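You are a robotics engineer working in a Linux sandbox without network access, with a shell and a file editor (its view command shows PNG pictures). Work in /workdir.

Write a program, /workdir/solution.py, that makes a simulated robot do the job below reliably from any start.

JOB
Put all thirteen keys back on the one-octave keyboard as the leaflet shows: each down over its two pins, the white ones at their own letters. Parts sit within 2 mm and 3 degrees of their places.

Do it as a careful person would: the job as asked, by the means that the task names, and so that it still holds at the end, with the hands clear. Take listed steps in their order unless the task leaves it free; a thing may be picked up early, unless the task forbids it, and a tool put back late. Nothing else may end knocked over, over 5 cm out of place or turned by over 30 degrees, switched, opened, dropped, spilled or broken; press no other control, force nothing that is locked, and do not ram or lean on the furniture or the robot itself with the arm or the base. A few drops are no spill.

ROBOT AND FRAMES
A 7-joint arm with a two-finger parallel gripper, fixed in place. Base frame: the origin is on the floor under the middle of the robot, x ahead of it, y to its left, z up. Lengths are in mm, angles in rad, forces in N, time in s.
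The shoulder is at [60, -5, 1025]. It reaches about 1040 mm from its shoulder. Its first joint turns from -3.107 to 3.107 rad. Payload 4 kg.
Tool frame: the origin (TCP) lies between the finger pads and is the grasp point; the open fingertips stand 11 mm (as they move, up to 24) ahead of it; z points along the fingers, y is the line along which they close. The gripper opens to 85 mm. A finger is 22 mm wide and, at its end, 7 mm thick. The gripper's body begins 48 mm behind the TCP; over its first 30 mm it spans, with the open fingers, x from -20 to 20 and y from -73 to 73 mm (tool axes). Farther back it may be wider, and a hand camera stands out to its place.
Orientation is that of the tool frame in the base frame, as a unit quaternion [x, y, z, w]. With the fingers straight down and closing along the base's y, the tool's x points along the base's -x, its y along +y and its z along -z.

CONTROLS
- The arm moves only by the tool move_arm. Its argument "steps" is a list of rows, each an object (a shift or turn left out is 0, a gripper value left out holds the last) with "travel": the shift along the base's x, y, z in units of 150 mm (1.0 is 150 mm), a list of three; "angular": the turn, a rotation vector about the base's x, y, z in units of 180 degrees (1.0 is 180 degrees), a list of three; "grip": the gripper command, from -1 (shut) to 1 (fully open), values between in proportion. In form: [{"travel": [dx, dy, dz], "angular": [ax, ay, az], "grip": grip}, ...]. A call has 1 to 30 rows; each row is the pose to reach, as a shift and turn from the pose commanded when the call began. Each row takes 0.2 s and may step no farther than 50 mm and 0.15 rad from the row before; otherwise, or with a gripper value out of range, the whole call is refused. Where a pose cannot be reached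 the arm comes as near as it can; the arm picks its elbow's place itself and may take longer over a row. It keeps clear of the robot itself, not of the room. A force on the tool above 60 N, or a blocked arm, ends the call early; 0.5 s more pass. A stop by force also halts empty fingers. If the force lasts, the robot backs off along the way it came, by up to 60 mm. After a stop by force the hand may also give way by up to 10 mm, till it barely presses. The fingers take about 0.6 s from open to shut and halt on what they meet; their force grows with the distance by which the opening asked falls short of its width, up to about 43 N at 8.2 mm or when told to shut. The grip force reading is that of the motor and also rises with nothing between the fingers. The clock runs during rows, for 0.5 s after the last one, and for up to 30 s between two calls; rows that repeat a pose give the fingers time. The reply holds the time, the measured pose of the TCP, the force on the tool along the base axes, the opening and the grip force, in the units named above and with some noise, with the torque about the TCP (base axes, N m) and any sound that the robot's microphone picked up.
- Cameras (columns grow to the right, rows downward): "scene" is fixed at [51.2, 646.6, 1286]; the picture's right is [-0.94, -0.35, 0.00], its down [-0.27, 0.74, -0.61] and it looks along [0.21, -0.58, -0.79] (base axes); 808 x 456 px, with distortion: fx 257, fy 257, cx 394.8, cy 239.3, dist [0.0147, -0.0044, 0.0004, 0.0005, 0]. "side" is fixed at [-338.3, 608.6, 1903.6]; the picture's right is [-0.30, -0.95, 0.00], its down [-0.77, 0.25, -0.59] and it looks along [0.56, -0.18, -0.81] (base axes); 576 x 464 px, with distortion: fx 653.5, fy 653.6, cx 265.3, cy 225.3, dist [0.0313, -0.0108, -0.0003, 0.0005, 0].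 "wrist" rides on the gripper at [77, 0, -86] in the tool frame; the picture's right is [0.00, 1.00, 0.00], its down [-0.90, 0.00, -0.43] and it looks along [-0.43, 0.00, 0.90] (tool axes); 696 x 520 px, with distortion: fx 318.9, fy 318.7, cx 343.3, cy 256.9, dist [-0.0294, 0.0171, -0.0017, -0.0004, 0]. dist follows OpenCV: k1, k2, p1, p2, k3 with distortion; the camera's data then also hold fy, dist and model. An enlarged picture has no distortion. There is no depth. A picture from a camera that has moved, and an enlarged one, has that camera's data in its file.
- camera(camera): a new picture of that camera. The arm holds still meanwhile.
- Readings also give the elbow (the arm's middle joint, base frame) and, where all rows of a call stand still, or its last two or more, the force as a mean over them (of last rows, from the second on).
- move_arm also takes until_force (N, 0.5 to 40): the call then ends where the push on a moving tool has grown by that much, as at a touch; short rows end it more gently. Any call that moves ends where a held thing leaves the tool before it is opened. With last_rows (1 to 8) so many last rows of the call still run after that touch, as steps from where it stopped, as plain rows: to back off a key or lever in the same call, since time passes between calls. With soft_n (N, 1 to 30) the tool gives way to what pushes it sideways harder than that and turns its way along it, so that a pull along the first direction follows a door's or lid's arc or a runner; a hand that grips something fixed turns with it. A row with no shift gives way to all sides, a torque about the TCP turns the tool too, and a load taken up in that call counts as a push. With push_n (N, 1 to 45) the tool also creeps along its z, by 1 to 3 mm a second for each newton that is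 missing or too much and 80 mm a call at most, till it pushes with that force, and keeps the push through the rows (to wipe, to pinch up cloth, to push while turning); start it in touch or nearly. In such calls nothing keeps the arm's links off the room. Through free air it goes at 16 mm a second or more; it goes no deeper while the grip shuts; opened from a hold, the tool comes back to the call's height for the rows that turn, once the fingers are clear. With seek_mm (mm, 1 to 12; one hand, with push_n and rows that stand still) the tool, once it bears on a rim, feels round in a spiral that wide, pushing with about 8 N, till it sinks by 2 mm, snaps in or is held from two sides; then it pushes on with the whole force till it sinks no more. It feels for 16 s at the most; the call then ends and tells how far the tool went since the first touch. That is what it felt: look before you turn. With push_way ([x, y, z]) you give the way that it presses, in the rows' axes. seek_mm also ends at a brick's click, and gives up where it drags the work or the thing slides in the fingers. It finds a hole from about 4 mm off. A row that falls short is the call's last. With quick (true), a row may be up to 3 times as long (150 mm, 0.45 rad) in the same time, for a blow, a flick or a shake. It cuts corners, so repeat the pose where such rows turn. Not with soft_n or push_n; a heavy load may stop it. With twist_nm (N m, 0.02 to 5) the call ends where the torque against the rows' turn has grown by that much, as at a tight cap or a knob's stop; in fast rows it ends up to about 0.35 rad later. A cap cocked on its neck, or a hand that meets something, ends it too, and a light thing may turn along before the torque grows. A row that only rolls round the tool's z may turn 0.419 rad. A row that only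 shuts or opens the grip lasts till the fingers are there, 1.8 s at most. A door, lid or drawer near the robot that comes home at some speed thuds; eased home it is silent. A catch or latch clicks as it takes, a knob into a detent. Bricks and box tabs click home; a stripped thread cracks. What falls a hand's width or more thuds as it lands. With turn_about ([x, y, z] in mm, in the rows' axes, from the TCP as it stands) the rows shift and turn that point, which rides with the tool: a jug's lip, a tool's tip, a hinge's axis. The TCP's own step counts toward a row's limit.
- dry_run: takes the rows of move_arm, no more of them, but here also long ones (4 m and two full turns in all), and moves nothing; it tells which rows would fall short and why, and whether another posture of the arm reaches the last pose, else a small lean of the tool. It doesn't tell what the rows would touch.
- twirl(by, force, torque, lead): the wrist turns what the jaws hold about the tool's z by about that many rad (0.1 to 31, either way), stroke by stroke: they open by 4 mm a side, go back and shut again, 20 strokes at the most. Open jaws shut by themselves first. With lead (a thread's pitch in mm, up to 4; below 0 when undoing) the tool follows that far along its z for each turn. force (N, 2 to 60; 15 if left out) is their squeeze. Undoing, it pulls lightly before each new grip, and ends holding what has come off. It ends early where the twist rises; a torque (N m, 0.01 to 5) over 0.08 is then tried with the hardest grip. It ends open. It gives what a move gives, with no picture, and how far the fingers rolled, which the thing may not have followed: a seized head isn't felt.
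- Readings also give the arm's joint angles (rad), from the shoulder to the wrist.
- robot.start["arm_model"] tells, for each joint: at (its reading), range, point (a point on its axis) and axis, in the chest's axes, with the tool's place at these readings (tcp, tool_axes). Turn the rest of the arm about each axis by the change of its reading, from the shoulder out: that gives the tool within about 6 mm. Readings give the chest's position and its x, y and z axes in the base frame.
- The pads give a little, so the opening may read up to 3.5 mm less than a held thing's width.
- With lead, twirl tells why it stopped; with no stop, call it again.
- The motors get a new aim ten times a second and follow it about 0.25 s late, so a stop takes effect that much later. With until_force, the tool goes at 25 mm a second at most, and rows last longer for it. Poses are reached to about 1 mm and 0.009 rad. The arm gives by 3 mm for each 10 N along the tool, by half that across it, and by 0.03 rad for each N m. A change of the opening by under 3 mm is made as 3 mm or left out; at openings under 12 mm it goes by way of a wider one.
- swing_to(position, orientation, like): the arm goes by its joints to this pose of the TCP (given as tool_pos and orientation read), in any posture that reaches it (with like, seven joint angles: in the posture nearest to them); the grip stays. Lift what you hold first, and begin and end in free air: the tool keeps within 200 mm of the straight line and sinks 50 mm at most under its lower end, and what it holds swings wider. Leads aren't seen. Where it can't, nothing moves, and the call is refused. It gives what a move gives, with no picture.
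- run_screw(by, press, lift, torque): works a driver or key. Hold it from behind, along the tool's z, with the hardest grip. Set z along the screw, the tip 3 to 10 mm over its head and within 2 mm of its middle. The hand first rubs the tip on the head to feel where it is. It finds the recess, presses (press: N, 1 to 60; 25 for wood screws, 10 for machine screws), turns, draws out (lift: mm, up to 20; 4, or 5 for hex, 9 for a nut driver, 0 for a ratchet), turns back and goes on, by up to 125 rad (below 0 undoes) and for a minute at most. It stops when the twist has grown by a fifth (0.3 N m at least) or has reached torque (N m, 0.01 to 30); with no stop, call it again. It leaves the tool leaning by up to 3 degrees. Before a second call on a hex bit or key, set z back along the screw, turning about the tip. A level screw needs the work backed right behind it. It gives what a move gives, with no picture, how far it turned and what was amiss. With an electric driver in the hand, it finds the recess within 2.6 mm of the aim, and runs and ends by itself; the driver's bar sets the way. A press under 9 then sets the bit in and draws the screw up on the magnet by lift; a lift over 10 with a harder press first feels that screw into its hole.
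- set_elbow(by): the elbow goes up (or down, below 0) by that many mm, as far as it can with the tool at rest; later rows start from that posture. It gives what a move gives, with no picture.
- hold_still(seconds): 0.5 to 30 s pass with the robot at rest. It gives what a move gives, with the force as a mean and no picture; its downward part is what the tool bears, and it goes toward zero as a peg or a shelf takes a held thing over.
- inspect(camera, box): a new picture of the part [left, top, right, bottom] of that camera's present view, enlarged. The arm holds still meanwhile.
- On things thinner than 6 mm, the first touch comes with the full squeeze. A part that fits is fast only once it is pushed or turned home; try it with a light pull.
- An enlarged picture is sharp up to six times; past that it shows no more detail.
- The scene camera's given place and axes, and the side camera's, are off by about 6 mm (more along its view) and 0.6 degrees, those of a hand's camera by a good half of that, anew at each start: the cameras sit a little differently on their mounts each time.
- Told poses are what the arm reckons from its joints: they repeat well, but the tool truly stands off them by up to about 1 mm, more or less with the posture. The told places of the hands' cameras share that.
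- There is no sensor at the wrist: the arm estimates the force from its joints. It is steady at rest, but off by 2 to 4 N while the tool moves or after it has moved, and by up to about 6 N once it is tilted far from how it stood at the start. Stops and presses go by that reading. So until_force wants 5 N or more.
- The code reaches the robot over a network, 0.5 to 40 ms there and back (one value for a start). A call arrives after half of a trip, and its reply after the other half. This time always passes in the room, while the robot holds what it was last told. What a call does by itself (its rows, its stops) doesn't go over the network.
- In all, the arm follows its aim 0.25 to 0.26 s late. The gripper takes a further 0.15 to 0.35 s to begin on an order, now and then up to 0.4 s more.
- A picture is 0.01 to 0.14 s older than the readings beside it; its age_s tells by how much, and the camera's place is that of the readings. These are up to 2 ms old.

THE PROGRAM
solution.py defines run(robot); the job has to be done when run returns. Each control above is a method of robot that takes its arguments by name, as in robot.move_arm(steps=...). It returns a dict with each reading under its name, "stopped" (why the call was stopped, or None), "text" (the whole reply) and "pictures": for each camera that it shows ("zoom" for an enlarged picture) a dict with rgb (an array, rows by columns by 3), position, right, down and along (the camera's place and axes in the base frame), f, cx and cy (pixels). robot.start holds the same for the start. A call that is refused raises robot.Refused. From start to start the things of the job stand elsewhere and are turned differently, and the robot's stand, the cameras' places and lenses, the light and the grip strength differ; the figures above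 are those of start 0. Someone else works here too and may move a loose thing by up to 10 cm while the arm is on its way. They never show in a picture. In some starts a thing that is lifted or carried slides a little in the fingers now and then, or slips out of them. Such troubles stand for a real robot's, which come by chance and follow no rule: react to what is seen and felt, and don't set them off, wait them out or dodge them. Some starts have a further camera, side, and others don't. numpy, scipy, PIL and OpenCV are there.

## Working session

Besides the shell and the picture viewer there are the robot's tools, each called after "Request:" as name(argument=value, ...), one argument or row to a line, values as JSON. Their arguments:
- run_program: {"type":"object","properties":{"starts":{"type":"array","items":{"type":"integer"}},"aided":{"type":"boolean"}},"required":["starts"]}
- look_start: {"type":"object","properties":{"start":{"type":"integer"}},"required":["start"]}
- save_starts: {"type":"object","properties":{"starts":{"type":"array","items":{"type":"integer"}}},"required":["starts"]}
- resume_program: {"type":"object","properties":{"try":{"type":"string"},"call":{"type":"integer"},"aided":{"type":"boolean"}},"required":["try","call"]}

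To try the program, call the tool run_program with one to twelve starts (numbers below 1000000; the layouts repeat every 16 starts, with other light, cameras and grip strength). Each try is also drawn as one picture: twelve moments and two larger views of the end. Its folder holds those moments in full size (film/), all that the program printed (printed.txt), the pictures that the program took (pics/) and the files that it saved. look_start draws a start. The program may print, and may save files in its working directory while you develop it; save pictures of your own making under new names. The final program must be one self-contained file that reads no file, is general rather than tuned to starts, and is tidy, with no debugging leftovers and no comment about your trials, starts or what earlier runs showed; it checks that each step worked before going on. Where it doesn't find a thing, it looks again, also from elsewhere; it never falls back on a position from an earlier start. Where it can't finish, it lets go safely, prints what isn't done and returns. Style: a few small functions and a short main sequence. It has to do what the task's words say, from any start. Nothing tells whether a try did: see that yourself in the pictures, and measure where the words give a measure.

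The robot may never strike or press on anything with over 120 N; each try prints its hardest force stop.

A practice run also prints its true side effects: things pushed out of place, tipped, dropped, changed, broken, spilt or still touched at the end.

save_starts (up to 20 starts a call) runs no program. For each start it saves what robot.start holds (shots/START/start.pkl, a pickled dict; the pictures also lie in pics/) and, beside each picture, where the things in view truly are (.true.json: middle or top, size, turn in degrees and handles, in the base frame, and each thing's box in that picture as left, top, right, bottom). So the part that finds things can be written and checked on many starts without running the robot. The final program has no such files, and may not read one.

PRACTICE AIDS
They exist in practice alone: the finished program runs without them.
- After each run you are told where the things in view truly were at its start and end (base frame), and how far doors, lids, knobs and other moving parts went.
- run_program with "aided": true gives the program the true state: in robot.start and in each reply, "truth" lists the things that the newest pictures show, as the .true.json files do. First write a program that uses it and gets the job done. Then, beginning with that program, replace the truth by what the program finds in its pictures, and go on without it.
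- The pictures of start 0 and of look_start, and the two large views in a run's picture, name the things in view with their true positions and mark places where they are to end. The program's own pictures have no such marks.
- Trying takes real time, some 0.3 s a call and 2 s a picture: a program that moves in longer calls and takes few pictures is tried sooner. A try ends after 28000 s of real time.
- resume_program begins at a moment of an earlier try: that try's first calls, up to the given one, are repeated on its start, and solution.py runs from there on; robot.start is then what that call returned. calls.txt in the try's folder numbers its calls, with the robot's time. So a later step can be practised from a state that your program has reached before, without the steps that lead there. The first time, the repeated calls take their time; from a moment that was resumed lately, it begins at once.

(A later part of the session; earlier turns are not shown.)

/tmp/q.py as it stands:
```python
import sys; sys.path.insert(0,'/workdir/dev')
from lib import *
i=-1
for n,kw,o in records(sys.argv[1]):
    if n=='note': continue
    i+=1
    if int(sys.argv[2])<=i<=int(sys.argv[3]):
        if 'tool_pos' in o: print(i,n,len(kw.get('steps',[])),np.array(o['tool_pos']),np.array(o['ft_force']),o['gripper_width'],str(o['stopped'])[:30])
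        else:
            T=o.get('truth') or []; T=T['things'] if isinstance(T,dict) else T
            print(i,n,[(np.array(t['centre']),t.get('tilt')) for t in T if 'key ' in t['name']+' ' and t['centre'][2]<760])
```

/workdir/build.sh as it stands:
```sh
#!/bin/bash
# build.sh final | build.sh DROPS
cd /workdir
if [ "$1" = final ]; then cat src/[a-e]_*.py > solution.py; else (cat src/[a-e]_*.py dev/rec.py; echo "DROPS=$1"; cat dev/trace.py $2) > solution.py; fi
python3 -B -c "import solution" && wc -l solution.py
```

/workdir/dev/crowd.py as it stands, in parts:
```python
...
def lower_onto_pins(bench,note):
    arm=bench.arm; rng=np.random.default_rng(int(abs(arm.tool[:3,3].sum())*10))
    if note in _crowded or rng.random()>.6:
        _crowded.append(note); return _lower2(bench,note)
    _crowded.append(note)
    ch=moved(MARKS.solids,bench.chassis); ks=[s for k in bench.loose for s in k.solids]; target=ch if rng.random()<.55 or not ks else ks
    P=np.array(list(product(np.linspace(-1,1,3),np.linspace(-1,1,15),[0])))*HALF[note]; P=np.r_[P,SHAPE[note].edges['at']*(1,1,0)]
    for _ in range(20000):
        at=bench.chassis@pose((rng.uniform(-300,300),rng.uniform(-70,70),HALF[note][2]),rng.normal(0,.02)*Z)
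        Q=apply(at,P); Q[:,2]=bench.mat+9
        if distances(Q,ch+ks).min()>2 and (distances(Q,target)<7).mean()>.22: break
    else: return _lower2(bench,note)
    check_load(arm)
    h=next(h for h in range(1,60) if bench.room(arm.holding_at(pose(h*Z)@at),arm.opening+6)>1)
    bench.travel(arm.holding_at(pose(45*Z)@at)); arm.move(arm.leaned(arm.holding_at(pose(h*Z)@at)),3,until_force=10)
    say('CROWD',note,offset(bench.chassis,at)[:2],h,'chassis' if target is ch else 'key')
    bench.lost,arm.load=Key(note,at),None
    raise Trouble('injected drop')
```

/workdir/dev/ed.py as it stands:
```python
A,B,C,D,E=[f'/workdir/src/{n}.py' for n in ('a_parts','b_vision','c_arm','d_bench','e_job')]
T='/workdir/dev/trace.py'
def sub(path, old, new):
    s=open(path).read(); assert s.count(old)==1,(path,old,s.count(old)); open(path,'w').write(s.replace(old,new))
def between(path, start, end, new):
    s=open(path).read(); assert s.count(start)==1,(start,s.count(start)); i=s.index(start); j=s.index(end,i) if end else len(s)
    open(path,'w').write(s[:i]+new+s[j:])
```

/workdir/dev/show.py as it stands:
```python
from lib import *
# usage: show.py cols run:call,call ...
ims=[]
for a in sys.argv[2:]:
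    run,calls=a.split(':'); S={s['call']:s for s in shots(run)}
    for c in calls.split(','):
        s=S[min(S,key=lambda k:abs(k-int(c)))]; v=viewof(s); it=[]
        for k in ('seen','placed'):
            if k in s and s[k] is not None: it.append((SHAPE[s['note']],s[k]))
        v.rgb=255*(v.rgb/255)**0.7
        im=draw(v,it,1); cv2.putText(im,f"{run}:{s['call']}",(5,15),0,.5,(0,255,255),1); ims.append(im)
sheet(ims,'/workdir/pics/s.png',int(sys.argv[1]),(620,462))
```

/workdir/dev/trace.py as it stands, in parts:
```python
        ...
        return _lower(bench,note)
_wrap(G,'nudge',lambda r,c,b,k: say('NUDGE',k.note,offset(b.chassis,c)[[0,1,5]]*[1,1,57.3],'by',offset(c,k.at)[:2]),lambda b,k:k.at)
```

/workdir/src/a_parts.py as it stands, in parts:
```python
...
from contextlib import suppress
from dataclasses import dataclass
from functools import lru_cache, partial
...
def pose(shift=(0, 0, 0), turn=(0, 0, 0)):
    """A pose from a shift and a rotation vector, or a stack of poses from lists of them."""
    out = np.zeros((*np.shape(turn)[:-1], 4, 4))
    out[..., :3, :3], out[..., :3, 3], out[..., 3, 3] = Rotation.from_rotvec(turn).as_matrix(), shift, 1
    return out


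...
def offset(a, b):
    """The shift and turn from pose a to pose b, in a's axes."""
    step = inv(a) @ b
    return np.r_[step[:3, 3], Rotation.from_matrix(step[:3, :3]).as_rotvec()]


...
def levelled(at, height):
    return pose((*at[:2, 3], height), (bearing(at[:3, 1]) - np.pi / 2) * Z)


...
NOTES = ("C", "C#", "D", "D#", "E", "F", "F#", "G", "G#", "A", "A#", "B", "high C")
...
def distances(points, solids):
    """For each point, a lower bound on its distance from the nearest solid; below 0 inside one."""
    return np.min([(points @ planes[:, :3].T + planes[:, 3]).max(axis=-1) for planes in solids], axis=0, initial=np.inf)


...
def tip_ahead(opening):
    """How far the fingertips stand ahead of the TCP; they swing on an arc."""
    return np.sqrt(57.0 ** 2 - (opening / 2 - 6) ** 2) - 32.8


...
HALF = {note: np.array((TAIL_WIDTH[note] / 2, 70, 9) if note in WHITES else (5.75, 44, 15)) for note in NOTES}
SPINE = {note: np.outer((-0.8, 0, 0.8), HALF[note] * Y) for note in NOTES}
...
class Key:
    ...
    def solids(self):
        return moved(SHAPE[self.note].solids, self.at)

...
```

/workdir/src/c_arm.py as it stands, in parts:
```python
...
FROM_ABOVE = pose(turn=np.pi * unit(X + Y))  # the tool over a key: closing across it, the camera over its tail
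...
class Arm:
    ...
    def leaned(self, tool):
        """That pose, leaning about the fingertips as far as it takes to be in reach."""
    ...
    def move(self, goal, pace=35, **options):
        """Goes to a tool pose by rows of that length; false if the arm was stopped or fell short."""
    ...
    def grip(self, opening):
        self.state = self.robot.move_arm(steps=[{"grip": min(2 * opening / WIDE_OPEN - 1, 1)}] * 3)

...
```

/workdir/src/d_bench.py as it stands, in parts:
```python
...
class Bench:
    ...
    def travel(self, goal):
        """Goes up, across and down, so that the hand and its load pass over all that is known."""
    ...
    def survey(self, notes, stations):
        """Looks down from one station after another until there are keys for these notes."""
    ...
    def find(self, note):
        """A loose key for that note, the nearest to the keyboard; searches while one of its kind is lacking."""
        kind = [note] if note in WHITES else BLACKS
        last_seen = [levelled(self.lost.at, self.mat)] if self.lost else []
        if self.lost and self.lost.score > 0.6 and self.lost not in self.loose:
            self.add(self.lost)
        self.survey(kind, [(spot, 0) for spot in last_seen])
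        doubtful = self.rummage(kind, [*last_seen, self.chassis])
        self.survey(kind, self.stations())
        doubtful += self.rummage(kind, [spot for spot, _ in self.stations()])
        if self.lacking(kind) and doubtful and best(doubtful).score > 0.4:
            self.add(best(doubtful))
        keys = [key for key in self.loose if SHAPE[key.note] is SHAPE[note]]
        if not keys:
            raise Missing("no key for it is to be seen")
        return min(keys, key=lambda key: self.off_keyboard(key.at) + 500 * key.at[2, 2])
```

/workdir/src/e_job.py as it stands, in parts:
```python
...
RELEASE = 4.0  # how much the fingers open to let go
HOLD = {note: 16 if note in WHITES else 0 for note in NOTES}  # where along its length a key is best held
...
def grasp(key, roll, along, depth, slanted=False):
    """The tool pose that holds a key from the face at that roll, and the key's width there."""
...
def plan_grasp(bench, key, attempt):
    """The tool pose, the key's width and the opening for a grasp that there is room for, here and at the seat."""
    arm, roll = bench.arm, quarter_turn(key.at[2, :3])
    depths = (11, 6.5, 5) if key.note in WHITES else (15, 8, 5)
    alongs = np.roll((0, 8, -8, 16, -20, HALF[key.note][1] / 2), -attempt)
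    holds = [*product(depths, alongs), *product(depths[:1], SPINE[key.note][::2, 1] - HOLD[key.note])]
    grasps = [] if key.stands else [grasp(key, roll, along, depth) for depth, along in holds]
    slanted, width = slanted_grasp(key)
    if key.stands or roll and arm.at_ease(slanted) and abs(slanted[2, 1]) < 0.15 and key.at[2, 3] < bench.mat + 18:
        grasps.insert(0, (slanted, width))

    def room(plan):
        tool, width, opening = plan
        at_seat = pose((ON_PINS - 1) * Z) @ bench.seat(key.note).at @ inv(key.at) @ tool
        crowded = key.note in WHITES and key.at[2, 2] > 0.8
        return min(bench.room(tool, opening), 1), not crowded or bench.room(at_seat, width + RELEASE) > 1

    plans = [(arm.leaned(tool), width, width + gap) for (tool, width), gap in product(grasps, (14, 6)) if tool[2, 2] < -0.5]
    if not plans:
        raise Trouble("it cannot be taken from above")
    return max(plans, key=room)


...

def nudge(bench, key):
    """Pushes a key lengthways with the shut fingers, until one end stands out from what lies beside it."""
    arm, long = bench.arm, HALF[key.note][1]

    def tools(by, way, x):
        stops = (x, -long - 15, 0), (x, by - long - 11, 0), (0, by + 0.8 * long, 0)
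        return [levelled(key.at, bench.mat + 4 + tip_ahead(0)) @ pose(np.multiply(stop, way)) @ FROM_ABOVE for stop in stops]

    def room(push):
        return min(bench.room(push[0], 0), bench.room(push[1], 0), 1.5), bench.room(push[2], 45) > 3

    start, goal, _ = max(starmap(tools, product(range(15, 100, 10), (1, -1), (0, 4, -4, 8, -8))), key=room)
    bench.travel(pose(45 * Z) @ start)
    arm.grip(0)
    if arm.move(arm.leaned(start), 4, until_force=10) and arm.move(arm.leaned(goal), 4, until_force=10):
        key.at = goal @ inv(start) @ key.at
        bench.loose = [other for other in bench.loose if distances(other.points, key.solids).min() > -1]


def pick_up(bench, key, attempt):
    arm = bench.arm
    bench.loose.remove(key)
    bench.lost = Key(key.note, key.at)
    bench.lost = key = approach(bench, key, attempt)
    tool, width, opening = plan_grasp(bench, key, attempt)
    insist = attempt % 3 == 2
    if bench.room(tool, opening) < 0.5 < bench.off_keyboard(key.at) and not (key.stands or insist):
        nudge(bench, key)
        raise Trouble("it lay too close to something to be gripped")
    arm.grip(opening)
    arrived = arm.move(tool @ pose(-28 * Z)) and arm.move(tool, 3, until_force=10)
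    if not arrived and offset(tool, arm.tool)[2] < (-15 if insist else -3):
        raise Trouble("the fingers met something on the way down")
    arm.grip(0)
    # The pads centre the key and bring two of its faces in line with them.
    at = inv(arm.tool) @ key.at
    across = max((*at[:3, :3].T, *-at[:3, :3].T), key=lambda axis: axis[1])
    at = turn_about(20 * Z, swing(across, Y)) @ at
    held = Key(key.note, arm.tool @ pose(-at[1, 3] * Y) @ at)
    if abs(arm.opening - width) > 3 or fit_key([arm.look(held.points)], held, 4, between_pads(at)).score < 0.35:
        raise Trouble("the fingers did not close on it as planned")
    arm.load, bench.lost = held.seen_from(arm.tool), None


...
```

Request:
run_program(
  starts=[7122,7156],
  aided=true,
)

```text
start 7122: the program ran to its end; ended at 1910 s after 1478 calls; force stops 0; side effects: none; picture: runs/031_start7122/film.png
truly, at the start (base frame, mm): keyboard chassis middle [495.0, 453.0, 764.0], turned -45.0 degrees; white key middle [593.0, 238.0, 755.0], turned -45.0 degrees; white key middle [280.0, 550.0, 755.0], turned -45.0 degrees; white key middle [666.0, 164.0, 755.0], turned -45.0 degrees; white key middle [181.0, 718.0, 752.0], turned 23.0 degrees; white key middle [317.0, 513.0, 755.0], turned -45.0 degrees; white key middle [629.0, 201.0, 755.0], turned -45.0 degrees; white key middle [243.0, 587.0, 755.0], turned -45.0 degrees; white key middle [556.0, 274.0, 755.0], turned -45.0 degrees; black key middle [337.0, 704.0, 761.0], turned -45.0 degrees; black key middle [379.0, 662.0, 761.0], turned -45.0 degrees; black key middle [421.0, 619.0, 761.0], turned -45.0 degrees; black key middle [672.0, 368.0, 761.0], turned -45.0 degrees; black key middle [718.0, 322.0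, 761.0], turned -45.0 degrees
truly, at the end (base frame, mm): keyboard chassis middle [495.0, 453.0, 764.0], turned -45.0 degrees; white key middle [424.0, 499.0, 775.0], turned -45.0 degrees; white key middle [441.0, 482.0, 775.0], turned -45.0 degrees; white key middle [458.0, 465.0, 775.0], turned -45.0 degrees; white key middle [474.0, 449.0, 775.0], turned -45.0 degrees; white key middle [490.0, 432.0, 775.0], turned -45.0 degrees; white key middle [507.0, 416.0, 775.0], turned -45.0 degrees; white key middle [666.0, 246.0, 755.0], turned 21.0 degrees; white key middle [541.0, 382.0, 775.0], turned -45.0 degrees; black key middle [536.0, 423.0, 781.0], turned -45.0 degrees; black key middle [499.0, 461.0, 781.0], turned -45.0 degrees; black key middle [449.0, 510.0, 781.0], turned -45.0 degrees; black key middle [469.0, 490.0, 781.0], turned -45.0 degrees; black key middle [517.0, 442.0, 781.0], turned -45.0 degrees; work mat middle [482.0, 440.0, 743.0], turned -45.0 degrees; leaflet middle [656.0, 670.0, 873.0], turned -49.0 degrees
C: injected drop
E: injected drop
E: it lay too close to something to be gripped
E: the fingers met something on the way down
E: the fingers met something on the way down
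E: the fingers met something on the way down
E: the fingers met something on the way down
E: the fingers met something on the way down
E: the fingers met something on the way down
G: it is no longer where it was seen
G: injected drop
G: the fingers met something on the way down
G: it lay too close to something to be gripped
G: it lay too close to something to be gripped
A: injected drop
A: it has to be gripped anew
B: injected drop
B: the fingers did not close on it as planned
B: the fingers did not close on it as planned
B: the fingers did not close on it as planned
B: the fingers did not close on it as planned
B: the fingers did not close on it as planned
B: the fingers did not close on it as planned
B: the fingers did not close on it as planned
high C: injected drop
E: it cannot be made out in the fingers
E: it has to be gripped anew
B: the fingers did not close on it as planned
B: the fingers did not close on it as planned
B: the fingers did not close on it as planned
B: the fingers did not close on it as planned
B: the fingers did not close on it as planned
B: the fingers did not close on it as planned
B: the fingers did not close on it as planned
B: the fingers did not close on it as planned
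F#: injected drop
G#: injected drop
A#: injected drop
B: it has to be gripped anew
B: it has to be gripped anew
B: it has to be gripped anew
B: it has to be gripped anew
B: it has to be gripped anew
B: it has to be gripped anew
B: it has to be gripped anew
B: it has to be gripped anew
B: it has to be gripped anew
B: it has to be gripped anew
B: it has to be gripped anew
B: it has to be gripped anew
B: it has to be gripped anew
B: it has to be gripped anew
B: it has to be gripped anew
B: it has to be gripped anew
Not done: B

start 7156: the program ran to its end; ended at 2119 s after 1272 calls; force stops 0; side effects: key white1 on the floor; picture: runs/031_start7156/film.png
truly, at the start (base frame, mm): keyboard chassis middle [387.0, 298.0, 764.0], turned -158.0 degrees; white key middle [511.0, 101.0, 755.0], turned -44.0 degrees; white key middle [192.0, 407.0, 755.0], turned -44.0 degrees; white key middle [594.0, -15.0, 755.0], turned -11.0 degrees; white key middle [106.0, 500.0, 755.0], turned -66.0 degrees; white key middle [230.0, 371.0, 755.0], turned -44.0 degrees; white key middle [549.0, 65.0, 755.0], turned -44.0 degrees; white key middle [155.0, 443.0, 755.0], turned -44.0 degrees; white key middle [474.0, 137.0, 755.0], turned -44.0 degrees; black key middle [245.0, 562.0, 761.0], turned -44.0 degrees; black key middle [289.0, 521.0, 761.0], turned -44.0 degrees; black key middle [332.0, 479.0, 761.0], turned -44.0 degrees; black key middle [589.0, 234.0, 761.0], turned -44.0 degrees; black key middle [635.0, 189.0, 761.0], turned -44.0 degrees; work mat middle [397.0, 301.0, 743.0], turned -44.0 degrees
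truly, at the end (base frame, mm): keyboard chassis middle [387.0, 298.0, 764.0], turned -159.0 degrees; white key middle [288.0, 218.0, 9.0], turned 35.0 degrees; white key middle [435.0, 336.0, 775.0], turned -159.0 degrees; white key middle [413.0, 327.0, 775.0], turned -158.0 degrees; white key middle [392.0, 318.0, 775.0], turned -159.0 degrees; white key middle [370.0, 310.0, 775.0], turned -159.0 degrees; white key middle [348.0, 301.0, 775.0], turned -159.0 degrees; white key middle [325.0, 293.0, 775.0], turned -158.0 degrees; white key middle [304.0, 284.0, 775.0], turned -159.0 degrees; black key middle [343.0, 272.0, 781.0], turned -158.0 degrees; black key middle [368.0, 281.0, 781.0], turned -159.0 degrees; black key middle [432.0, 307.0, 781.0], turned -159.0 degrees; black key middle [458.0, 317.0, 781.0], turned -159.0 degrees; black key middle [393.0, 291.0, 781.0], turned -159.0 degrees; work mat middle [397.0, 301.0, 743.0], turned -44.0 degrees; leaflet middle [588.0, 549.0, 873.0], turned -45.0 degrees
C: injected drop
C: no key for it is to be seen
D: injected drop
D: it lay too close to something to be gripped
F: injected drop
F: it lay too close to something to be gripped
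high C: injected drop
high C: it lay too close to something to be gripped
high C: it does not go onto its pins
C: no key for it is to be seen
D#: injected drop
F#: injected drop
G#: injected drop
C: no key for it is to be seen
C: no key for it is to be seen
Not done: C
```

```bash
cd /workdir; f() { awk -F'[][]' -v a=$2 -v b=$3 '$2>=a && $2<=b' runs/031_start$1/log.txt | grep -E "CROWD|NUDGE|hover|# move|picked|PRINT|held|SETD" | grep -v "injected\|too close" | sed -e 's/: the force on.*//; s/  */ /g; s/pitch/p/; s/roll/r/' | cut -c1-80; }; grep -E "CROWD|NUDGE|PRINT [EBA]: (it c|it has)" runs/031_start7122/log.txt | head -18 | cut -c1-80; f 7122 135 185; echo; f 7156 60 80
```

```text
[66] CROWD C [-153.74   -3.72] 16 key
[133] CROWD E [201.11  37.92] 28 key
[148] NUDGE E [200.55  38.47   1.33] by [ 0. 39.]
[263] CROWD G [137.33  -6.32] 19 chassis
[288] NUDGE G [138.91  -4.95  -0.34] by [-0. 19.]
[300] NUDGE G [139.2   10.82  -0.15] by [ 0. 99.]
[345] CROWD A [-135.87  -53.68] 18 chassis
[366] PRINT A: it has to be gripped anew
[414] CROWD B [-154.71   34.89] 24 key
[526] CROWD high C [142.4  -54.51] 18 chassis
[577] PRINT E: it cannot be made out in the fingers
[602] PRINT E: it has to be gripped anew
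[799] CROWD F# [133.38 -35.48] 11 chassis
[856] CROWD G# [-137.8    37.37] 11 key
[917] CROWD A# [-133.81   36.2 ] 12 chassis
[1028] PRINT B: it has to be gripped anew
[1054] PRINT B: it has to be gripped anew
[1080] PRINT B: it has to be gripped anew
[143] hover E 0.93 [663.6 338.5 755.1] yaw -43.7 p 0.0 r 0.0 err 1
[148] NUDGE E [200.55 38.47 1.33] by [ 0. 39.]
[155] hover E 0.87 [687.3 365. 755.1] yaw -42.3 p 0.0 r 0.0 err 0
[158] # move_arm ["stopped in row 7
[158] PRINT E: the fingers met something on the way down
[164] hover E 0.88 [687.3 364.9 755.1] yaw -42.2 p -0.0 r 0.0 err 0
[167] # move_arm ["stopped in row 7
[167] PRINT E: the fingers met something on the way down
[173] hover E 0.91 [687.5 365.2 755.1] yaw -42.3 p 0.0 r -0.0 err 0
[176] # move_arm ["stopped in row 7
[176] PRINT E: the fingers met something on the way down
[182] hover E 0.87 [687.1 365. 755.1] yaw -42.2 p 0.0 r 0.0 err 0
[185] # move_arm ["stopped in row 7
[185] PRINT E: the fingers met something on the way down

[63] picked 13.6 24.5 0.97 [-0.01 0.09 0.26 0.28 0. 0.05]
[64] held C True 0.97 [-0.02 0.08 0.26 0.28 0. 0.04]
[68] CROWD C [134.73 57.44] 29 chassis
[69] # move_arm ['heard: thud']
```

```bash
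cd /workdir; python3 /tmp/q.py '031*7122' 424 430 | cut -c1-100;  python3 /tmp/q.py '031*7122' 156 158 | cut -c1-100; python3 /tmp/q.py '031*7122' 275 277 | cut -c1-100; cd dev; python3 show.py 3 '031*7122:155,274,295,424,429,577'
```

```text
424 inspect [(array([684., 368., 755.]), 0), (array([407., 591., 755.]), 0), (array([556., 274., 755
425 move_arm 3 [366.7 551.5 826.4] [0.5 2.3 1.6] 35.9 None
426 move_arm 2 [366.2 552.7 804.3] [1.9 1.6 0.3] 35.9 None
427 move_arm 11 [366.2 552.5 776.7] [1.7 1.9 0.9] 35.9 None
428 move_arm 3 [366.2 552.6 776.7] [2.2 2.5 1. ] 22.4 None
429 hold_still 0 [366.2 552.5 776.9] [1.4 1.6 2. ] 22.4 None
430 inspect [(array([684., 368., 755.]), 0), (array([407., 591., 755.]), 0), (array([556., 274., 755
156 move_arm 3 [690.7 369.1 831.6] [ 1.5  1.5 -1.6] 27.6 None
157 move_arm 2 [688.6 368.9 809.7] [ 0.7  1.4 -0.6] 27.6 None
158 move_arm 11 [689.5 369.  800.7] [-0.1  0.5  0.8] 27.6 stopped in row 7: the force on
275 move_arm 3 [625.  387.8 833.6] [1.7 2.2 0.9] 26.8 None
276 move_arm 2 [624.8 387.3 811. ] [2.  0.9 0.2] 26.5 None
277 move_arm 11 [625.5 387.6 804.2] [1.6 0.6 1.4] 26.8 stopped in row 7: the force on
```

View /workdir/pics/s.png

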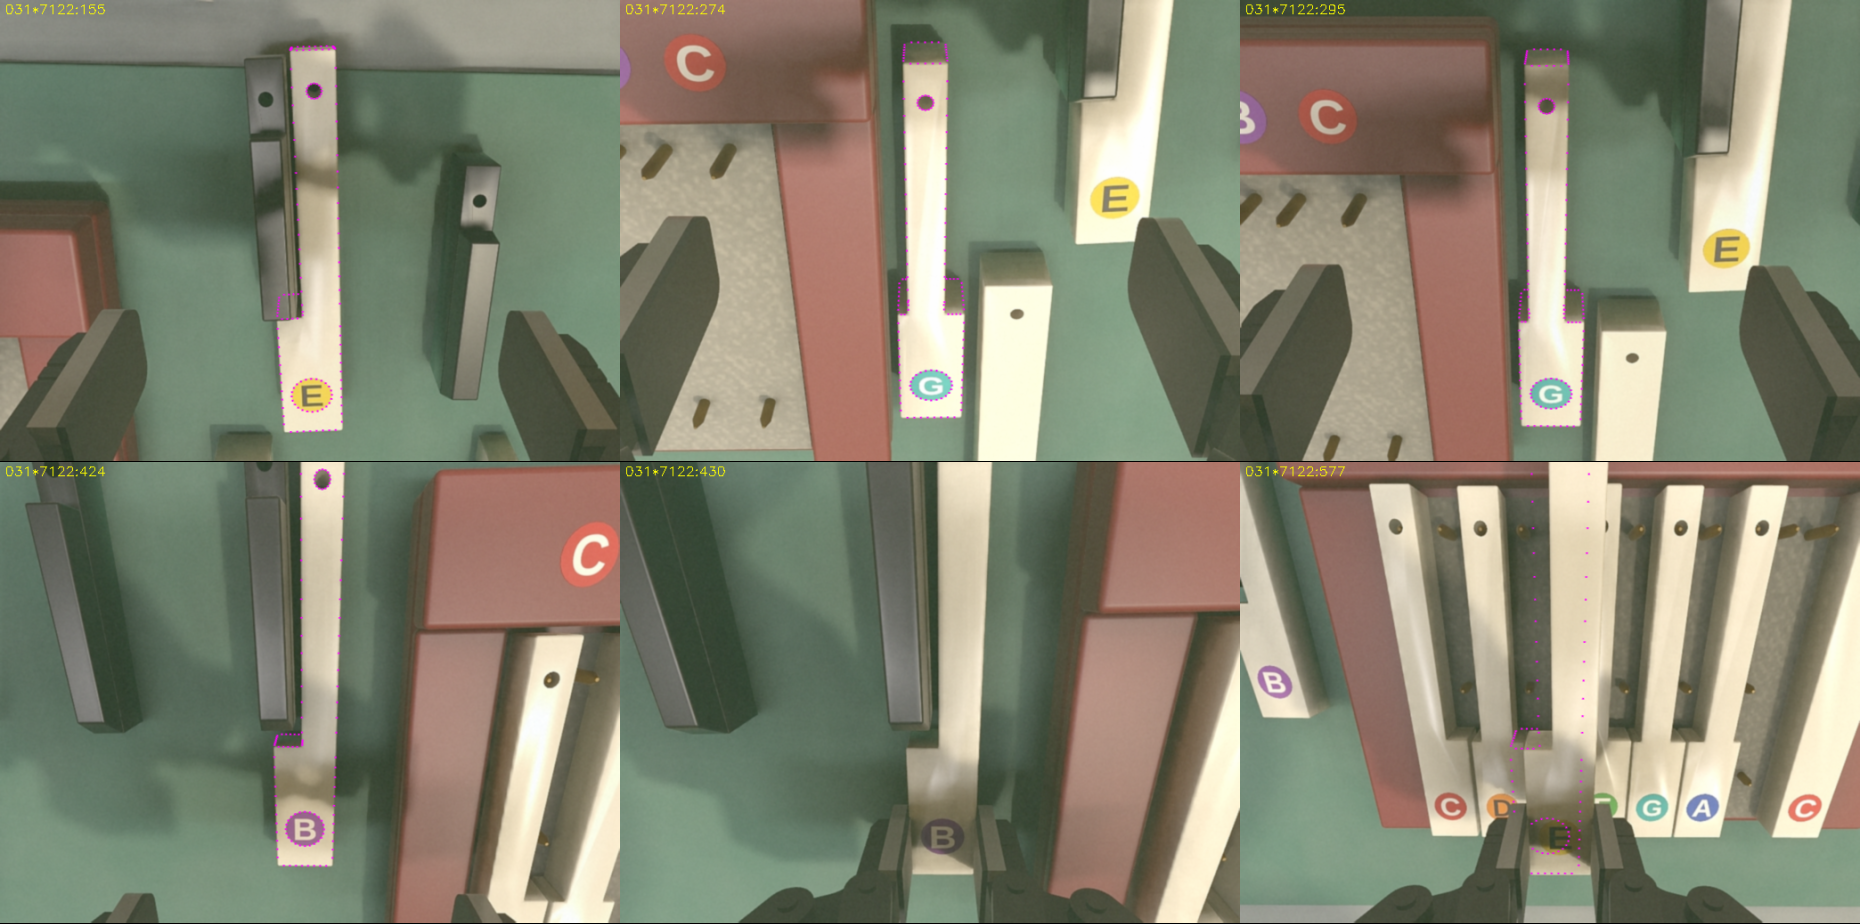

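```bash
cd /workdir; cat > /tmp/e.py <<'EOF'
exec(open('/workdir/dev/ed.py').read())
between(E,'def nudge(','def pick_up(','''def nudge(bench, key):
    """Pushes a key lengthways with the shut fingers, until one end stands out from what lies beside it."""
    arm, long, level = bench.arm, HALF[key.note][1], levelled(key.at, bench.mat + 4 + tip_ahead(0))

    def push(by, way, x):
        stops = (x, -long - 15, 0), (x, by - long - 11, 0), (0, by + 0.8 * long, 0)
        pushed = replace(key, at=pose(way * by * level[:3, 1]) @ key.at)
        return pushed, *(level @ pose(np.multiply(stop, way)) @ FROM_ABOVE for stop in stops)

    def merit(plan):
        pushed, start, goal, free_end = plan
        shoves = distances(pushed.points, bench.solids(pushed.at)).min() < -1.5
        return min(bench.room(start, 0), 1.5), bench.room(goal, 0) > 0, not shoves, bench.room(free_end, 45) > 3

    pushed, start, goal, _ = max(starmap(push, product(range(20, 61, 10), (1, -1), (0, 4, -4, 8, -8))), key=merit)
    bench.travel(pose(45 * Z) @ start)
    arm.grip(0)
    if arm.move(arm.leaned(start), 4, until_force=10) and arm.move(arm.leaned(goal), 4, until_force=10):
        bench.lost = pushed
        bench.loose = [other for other in bench.loose if distances(pushed.points, other.solids).min() > -3]


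''')
between(E,'    alongs = np.roll(','    slanted, width = slanted_grasp','''    head, _, tail = SPINE[key.note][:, 1] - HOLD[key.note]
    alongs = np.roll((0, 8, -8, -20, head, HALF[key.note][1] / 2, tail, 16), -attempt)
    grasps = [] if key.stands else [grasp(key, roll, along, depth) for depth, along in product(depths, alongs)]
''')
sub(E,'not crowded or bench.room(at_seat, width + RELEASE) > 1','crowded and min(bench.room(at_seat, width + RELEASE), 1)')
sub(E,'pose(-at[1, 3] * Y) @ at','pose((offset(tool, key.at)[1] - at[1, 3]) * Y) @ at')
sub(A,'from dataclasses import dataclass','from dataclasses import dataclass, replace')
sub('/workdir/dev/crowd.py','rng.uniform(-70,70)','rng.uniform(-60,45)')
EOF
python3 /tmp/e.py; ./build.sh 0 dev/crowd.py
```

```text
1395 solution.py
```

Request:
run_program(
  starts=[7122,7173],
  aided=true,
)

```text
start 7122: the program ran to its end; ended at 1250 s after 930 calls; force stops 0; side effects: none; picture: runs/032_start7122/film.png
truly, at the start (base frame, mm): keyboard chassis middle [495.0, 453.0, 764.0], turned -45.0 degrees; white key middle [593.0, 238.0, 755.0], turned -45.0 degrees; white key middle [280.0, 550.0, 755.0], turned -45.0 degrees; white key middle [666.0, 164.0, 755.0], turned -45.0 degrees; white key middle [181.0, 718.0, 752.0], turned 23.0 degrees; white key middle [317.0, 513.0, 755.0], turned -45.0 degrees; white key middle [629.0, 201.0, 755.0], turned -45.0 degrees; white key middle [243.0, 587.0, 755.0], turned -45.0 degrees; white key middle [556.0, 274.0, 755.0], turned -45.0 degrees; black key middle [337.0, 704.0, 761.0], turned -45.0 degrees; black key middle [379.0, 662.0, 761.0], turned -45.0 degrees; black key middle [421.0, 619.0, 761.0], turned -45.0 degrees;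 black key middle [672.0, 368.0, 761.0], turned -45.0 degrees; black key middle [718.0, 322.0, 761.0], turned -45.0 degrees
truly, at the end (base frame, mm): keyboard chassis middle [494.0, 453.0, 764.0], turned -46.0 degrees; white key middle [424.0, 499.0, 775.0], turned -45.0 degrees; white key middle [440.0, 482.0, 775.0], turned -46.0 degrees; white key middle [457.0, 465.0, 775.0], turned -45.0 degrees; white key middle [473.0, 449.0, 775.0], turned -45.0 degrees; white key middle [490.0, 432.0, 775.0], turned -45.0 degrees; white key middle [506.0, 415.0, 775.0], turned -45.0 degrees; white key middle [522.0, 399.0, 775.0], turned -46.0 degrees; white key middle [539.0, 382.0, 775.0], turned -45.0 degrees; black key middle [535.0, 423.0, 781.0], turned -45.0 degrees; black key middle [516.0, 441.0, 781.0], turned -46.0 degrees; black key middle [449.0, 510.0, 781.0], turned -45.0 degrees; black key middle [469.0, 490.0, 781.0], turned -45.0 degrees; black key middle [498.0, 461.0, 781.0], turned -46.0 degrees; work mat middle [482.0, 440.0, 743.0], turned -45.0 degrees; leaflet middle [656.0, 669.0, 873.0], turned -49.0 degrees
C: injected drop
C: it lay too close to something to be gripped
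C: the fingers did not close on it as planned
C: it lay too close to something to be gripped
C: it lay too close to something to be gripped
D: injected drop
D: it lay too close to something to be gripped
F: injected drop
G: injected drop
G: it lay too close to something to be gripped
G: the fingers met something on the way down
G: the fingers met something on the way down
G: the fingers met something on the way down
G: the fingers met something on the way down
G: the fingers met something on the way down
G: the fingers met something on the way down
A: injected drop
A: it lay too close to something to be gripped
G: the fingers met something on the way down
G: the fingers met something on the way down
G: the fingers did not close on it as planned
C#: injected drop
D#: injected drop
F#: it is no longer where it was seen
F#: injected drop
A#: injected drop
All thirteen keys are in their seats.

start 7173: the program ran to its end; ended at 813 s after 627 calls; force stops 0; side effects: none; picture: runs/032_start7173/film.png
truly, at the start (base frame, mm): keyboard chassis middle [513.0, 372.0, 764.0], turned -128.0 degrees; white key middle [649.0, 171.0, 755.0], turned -45.0 degrees; white key middle [334.0, 481.0, 755.0], turned -45.0 degrees; white key middle [715.0, 40.0, 755.0], turned 8.0 degrees; white key middle [259.0, 554.0, 755.0], turned -45.0 degrees; white key middle [371.0, 444.0, 755.0], turned -45.0 degrees; white key middle [686.0, 134.0, 755.0], turned -45.0 degrees; white key middle [296.0, 517.0, 755.0], turned -45.0 degrees; white key middle [612.0, 207.0, 755.0], turned -45.0 degrees; black key middle [389.0, 635.0, 761.0], turned -45.0 degrees; black key middle [432.0, 593.0, 761.0], turned -45.0 degrees; black key middle [474.0, 551.0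, 761.0], turned -45.0 degrees; black key middle [722.0, 305.0, 761.0], turned 72.0 degrees; black key middle [774.0, 257.0, 761.0], turned -45.0 degrees
truly, at the end (base frame, mm): keyboard chassis middle [512.0, 372.0, 764.0], turned -127.0 degrees; white key middle [548.0, 448.0, 775.0], turned -127.0 degrees; white key middle [534.0, 429.0, 775.0], turned -127.0 degrees; white key middle [520.0, 411.0, 775.0], turned -128.0 degrees; white key middle [505.0, 392.0, 775.0], turned -127.0 degrees; white key middle [491.0, 373.0, 775.0], turned -127.0 degrees; white key middle [476.0, 355.0, 775.0], turned -127.0 degrees; white key middle [462.0, 336.0, 775.0], turned -127.0 degrees; white key middle [448.0, 317.0, 775.0], turned -128.0 degrees; black key middle [504.0, 348.0, 781.0], turned -127.0 degrees; black key middle [546.0, 403.0, 781.0], turned -127.0 degrees; black key middle [563.0, 425.0, 781.0], turned -127.0 degrees; black key middle [520.0, 370.0, 781.0], turned -128.0 degrees; black key middle [488.0, 327.0, 781.0], turned -128.0 degrees; work mat middle [537.0, 372.0, 743.0], turned -45.0 degrees; leaflet middle [740.0, 620.0, 873.0], turned -50.0 degrees
C: injected drop
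E: injected drop
E: it lay too close to something to be gripped
G: injected drop
G: it lay too close to something to be gripped
A: injected drop
A: it lay too close to something to be gripped
A#: injected drop
A#: it slipped out of the fingers
All thirteen keys are in their seats.
```

```bash
cd /workdir; f() { awk -F'[][]' -v a=$2 -v b=$3 '$2>=a && $2<=b' runs/032_start$1/log.txt | grep -E "CROWD|NUDGE|hover|# move|picked|PRINT|held|SETD" | grep -v "injected\|too close" | sed -e 's/: the force on.*//; s/  */ /g; s/pitch/p/; s/roll/r/' | cut -c1-80; }; grep -E "CROWD [CG] |NUDGE [CG] |PRINT [CG]: the" runs/032_start7122/log.txt | cut -c1-80; python3 dev/odd.py '032*7173' | tail -12 | cut -c1-200
```

```text
[66] CROWD C [136.37 -36.09] 18 chassis
[81] NUDGE C [136.9  -35.3    1.12] by [-0.  0.]
[92] PRINT C: the fingers did not close on it as planned
[103] NUDGE C [136.79 -14.89   1.02] by [ 0. -0.]
[115] NUDGE C [135.96   5.32   1.21] by [-0.  0.]
[279] CROWD G [-246.18   16.85] 25 key
[294] NUDGE G [-246.31   17.85    1.03] by [0. 0.]
[304] PRINT G: the fingers met something on the way down
[313] PRINT G: the fingers met something on the way down
[322] PRINT G: the fingers met something on the way down
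[331] PRINT G: the fingers met something on the way down
[340] PRINT G: the fingers met something on the way down
[349] PRINT G: the fingers met something on the way down
[463] PRINT G: the fingers met something on the way down
[472] PRINT G: the fingers met something on the way down
[482] PRINT G: the fingers did not close on it as planned
[451] # move_arm ["stopped in row 7: the force on the tool changed by as
[458] # move_arm ["stopped in row 7: the force on the tool changed by as
[465] # move_arm ["stopped in row 7: the force on the tool changed by as
[496] CROWD A# [136.23 26.52] 12 chassis
[512] ROUND 130 C# 0.73 [451.1 247.7 760.4] y-127.5 p0.1 r0.1 err 1 6s
[518] ROUND 25 C# 0.82 [450.8 247.5 761. ] y-127.6 p0.3 r0.3 err 0 7s
[529] # move_arm ['stopped in row 4: the held thing left the tool; the c
[529] PRINT A#: it slipped out of the fingers
[544] ROUND 130 C# 0.62 [488.3 319.4 793.2] y-129.7 p4.1 r26.1 err 1 7s
[550] ROUND 25 C# 0.82 [488.3 319.5 793.3] y-129.8 p4.2 r26.7 err 1 7s
[627] PRINT All thirteen keys are in their seats.
  min {'rms': 0.31, 'add': 0.82, 'hover': 0.77, 'picked': 0.8, 'grip': 25.0, 'held': 0.76, 'chassis': 0.69, 'placed': 0.82}
```

```bash
cd /workdir; awk -F'[][]' '$2>=428 && $2<=480' runs/032_start7173/log.txt | sed -e 's/: the force on.*//; s/  */ /g' | cut -c1-90;  python3 /tmp/q.py '032*7122' 302 349 | grep stopped | cut -c1-70; python3 /tmp/q.py '032*7173' 440 475 | grep stopped | cut -c1-70; cd dev; python3 show.py 3 '032*7122:289,301,328' '032*7173:449,456,470'
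```

```text
[428] let go [519.7 369.6 783.8] yaw -127.3 pitch 0.1 roll -0.4
[434] chassis True 0.89 [-0.16 0.04 0. 0. 0. 0.06]
[435] placed F# True True 0.93 [ 0.21 -0.35 0.02 -0.26 -0.32 -0.19]
[438] recognise 1 A# 0.70 [389.5 636. 763.6] yaw -44.5 pitch 3.0 roll -0.1 err 3
[438] hover A# 0.77 [388.7 635.1 761. ] yaw -44.6 pitch 0.0 roll 0.0 err 0
[444] picked 11.5 24.6 0.9 [-0.06 0.62 0.53 0.3 -0.04 0.09]
[448] chassis True 0.98 [ 0.62 0.07 0. 0. 0. -0.07]
[449] held A# True 0.85 [-0.28 0.29 -3.51 -0.28 -0.17 -0.47]
[451] # move_arm ["stopped in row 7
[455] chassis True 0.99 [-0.13 -0.07 0. 0. 0. 0.01]
[456] held A# True 0.87 [-0.1 0.04 0.11 -0.13 -0.1 -0.02]
[458] # move_arm ["stopped in row 7
[462] chassis True 1.0 [-0.07 -0.01 0. 0. 0. -0. ]
[463] held A# True 0.86 [ 0.08 0.02 -0.01 -0.05 -0.11 -0.07]
[465] # move_arm ["stopped in row 7
[469] chassis True 0.99 [-0.22 0.08 0. 0. 0. 0.01]
[470] held A# True 0.88 [ 0.03 -0.01 -0.01 0.01 -0.08 0.03]
[472] let go [505.3 349.5 782. ] yaw -127.5 pitch 0.1 roll 0.0
[478] chassis True 0.93 [0.27 0.27 0. 0. 0. 0.04]
[479] placed G# True True 0.88 [ 0.23 0.3 0.48 0.25 0.35 -0.14]
304 move_arm 11 [402.8 708.1 802.9] [1.4 1.6 0.7] 26.0 stopped in row 
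313 move_arm 11 [402.6 707.5 803.1] [2.6 0.8 2. ] 26.5 stopped in row 
322 move_arm 11 [403.3 707.7 803.1] [2.9 2.5 1.5] 26.5 stopped in row 
331 move_arm 11 [403.3 710.4 802. ] [ 2.4  3.1 -1.5] 25.5 stopped in r
340 move_arm 11 [403.5 707.9 803.2] [0.7 2.4 1.4] 26.5 stopped in row 
349 move_arm 11 [403.2 708.  803.2] [-0.4  0.8  0.1] 25.5 stopped in r
451 move_arm 12 [504.8 349.  825.7] [1.1 0.  2.1] 11.2 stopped in row 
458 move_arm 12 [503.7 348.8 826.2] [ 0.8 -0.7  3. ] 11.2 stopped in r
465 move_arm 12 [503.4 348.1 826.3] [ 0.7 -2.4  1.7] 11.2 stopped in r
```

View /workdir/pics/s.png

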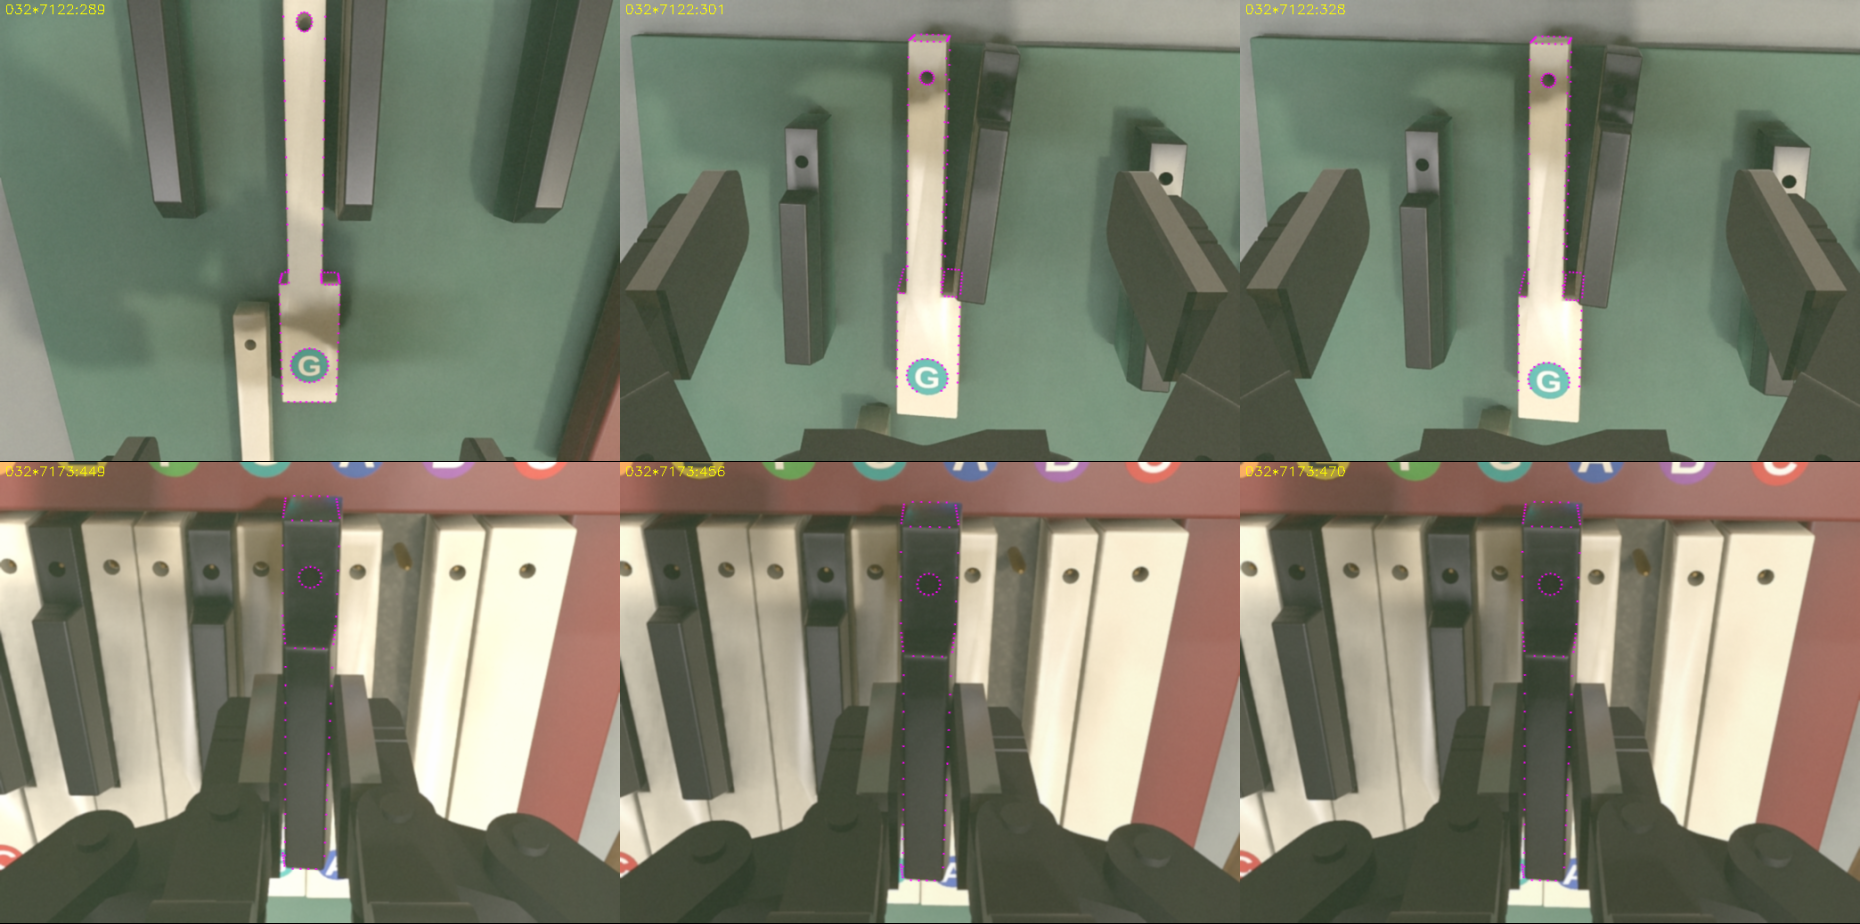

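```bash
cd /workdir; cat > /tmp/e.py <<'EOF'
exec(open('/workdir/dev/ed.py').read())
sub(E,'distances(pushed.points, other.solids).min() > -3]','distances(pushed.points, other.solids).min() > 0]')
sub(D,'self.survey(kind, [(spot, 0) for spot in last_seen])','self.survey(NOTES, [(spot, 0) for spot in last_seen])')
sub(T,"'by',offset(c,k.at)[:2]","'by',offset(c,b.lost.at)[:2]")
EOF
python3 /tmp/e.py; grep -n "survey(NOTES, \[" src/d_bench.py; ./build.sh 0
```

```text
257:        self.survey(NOTES, [(spot, 0) for spot in last_seen])
1374 solution.py
```

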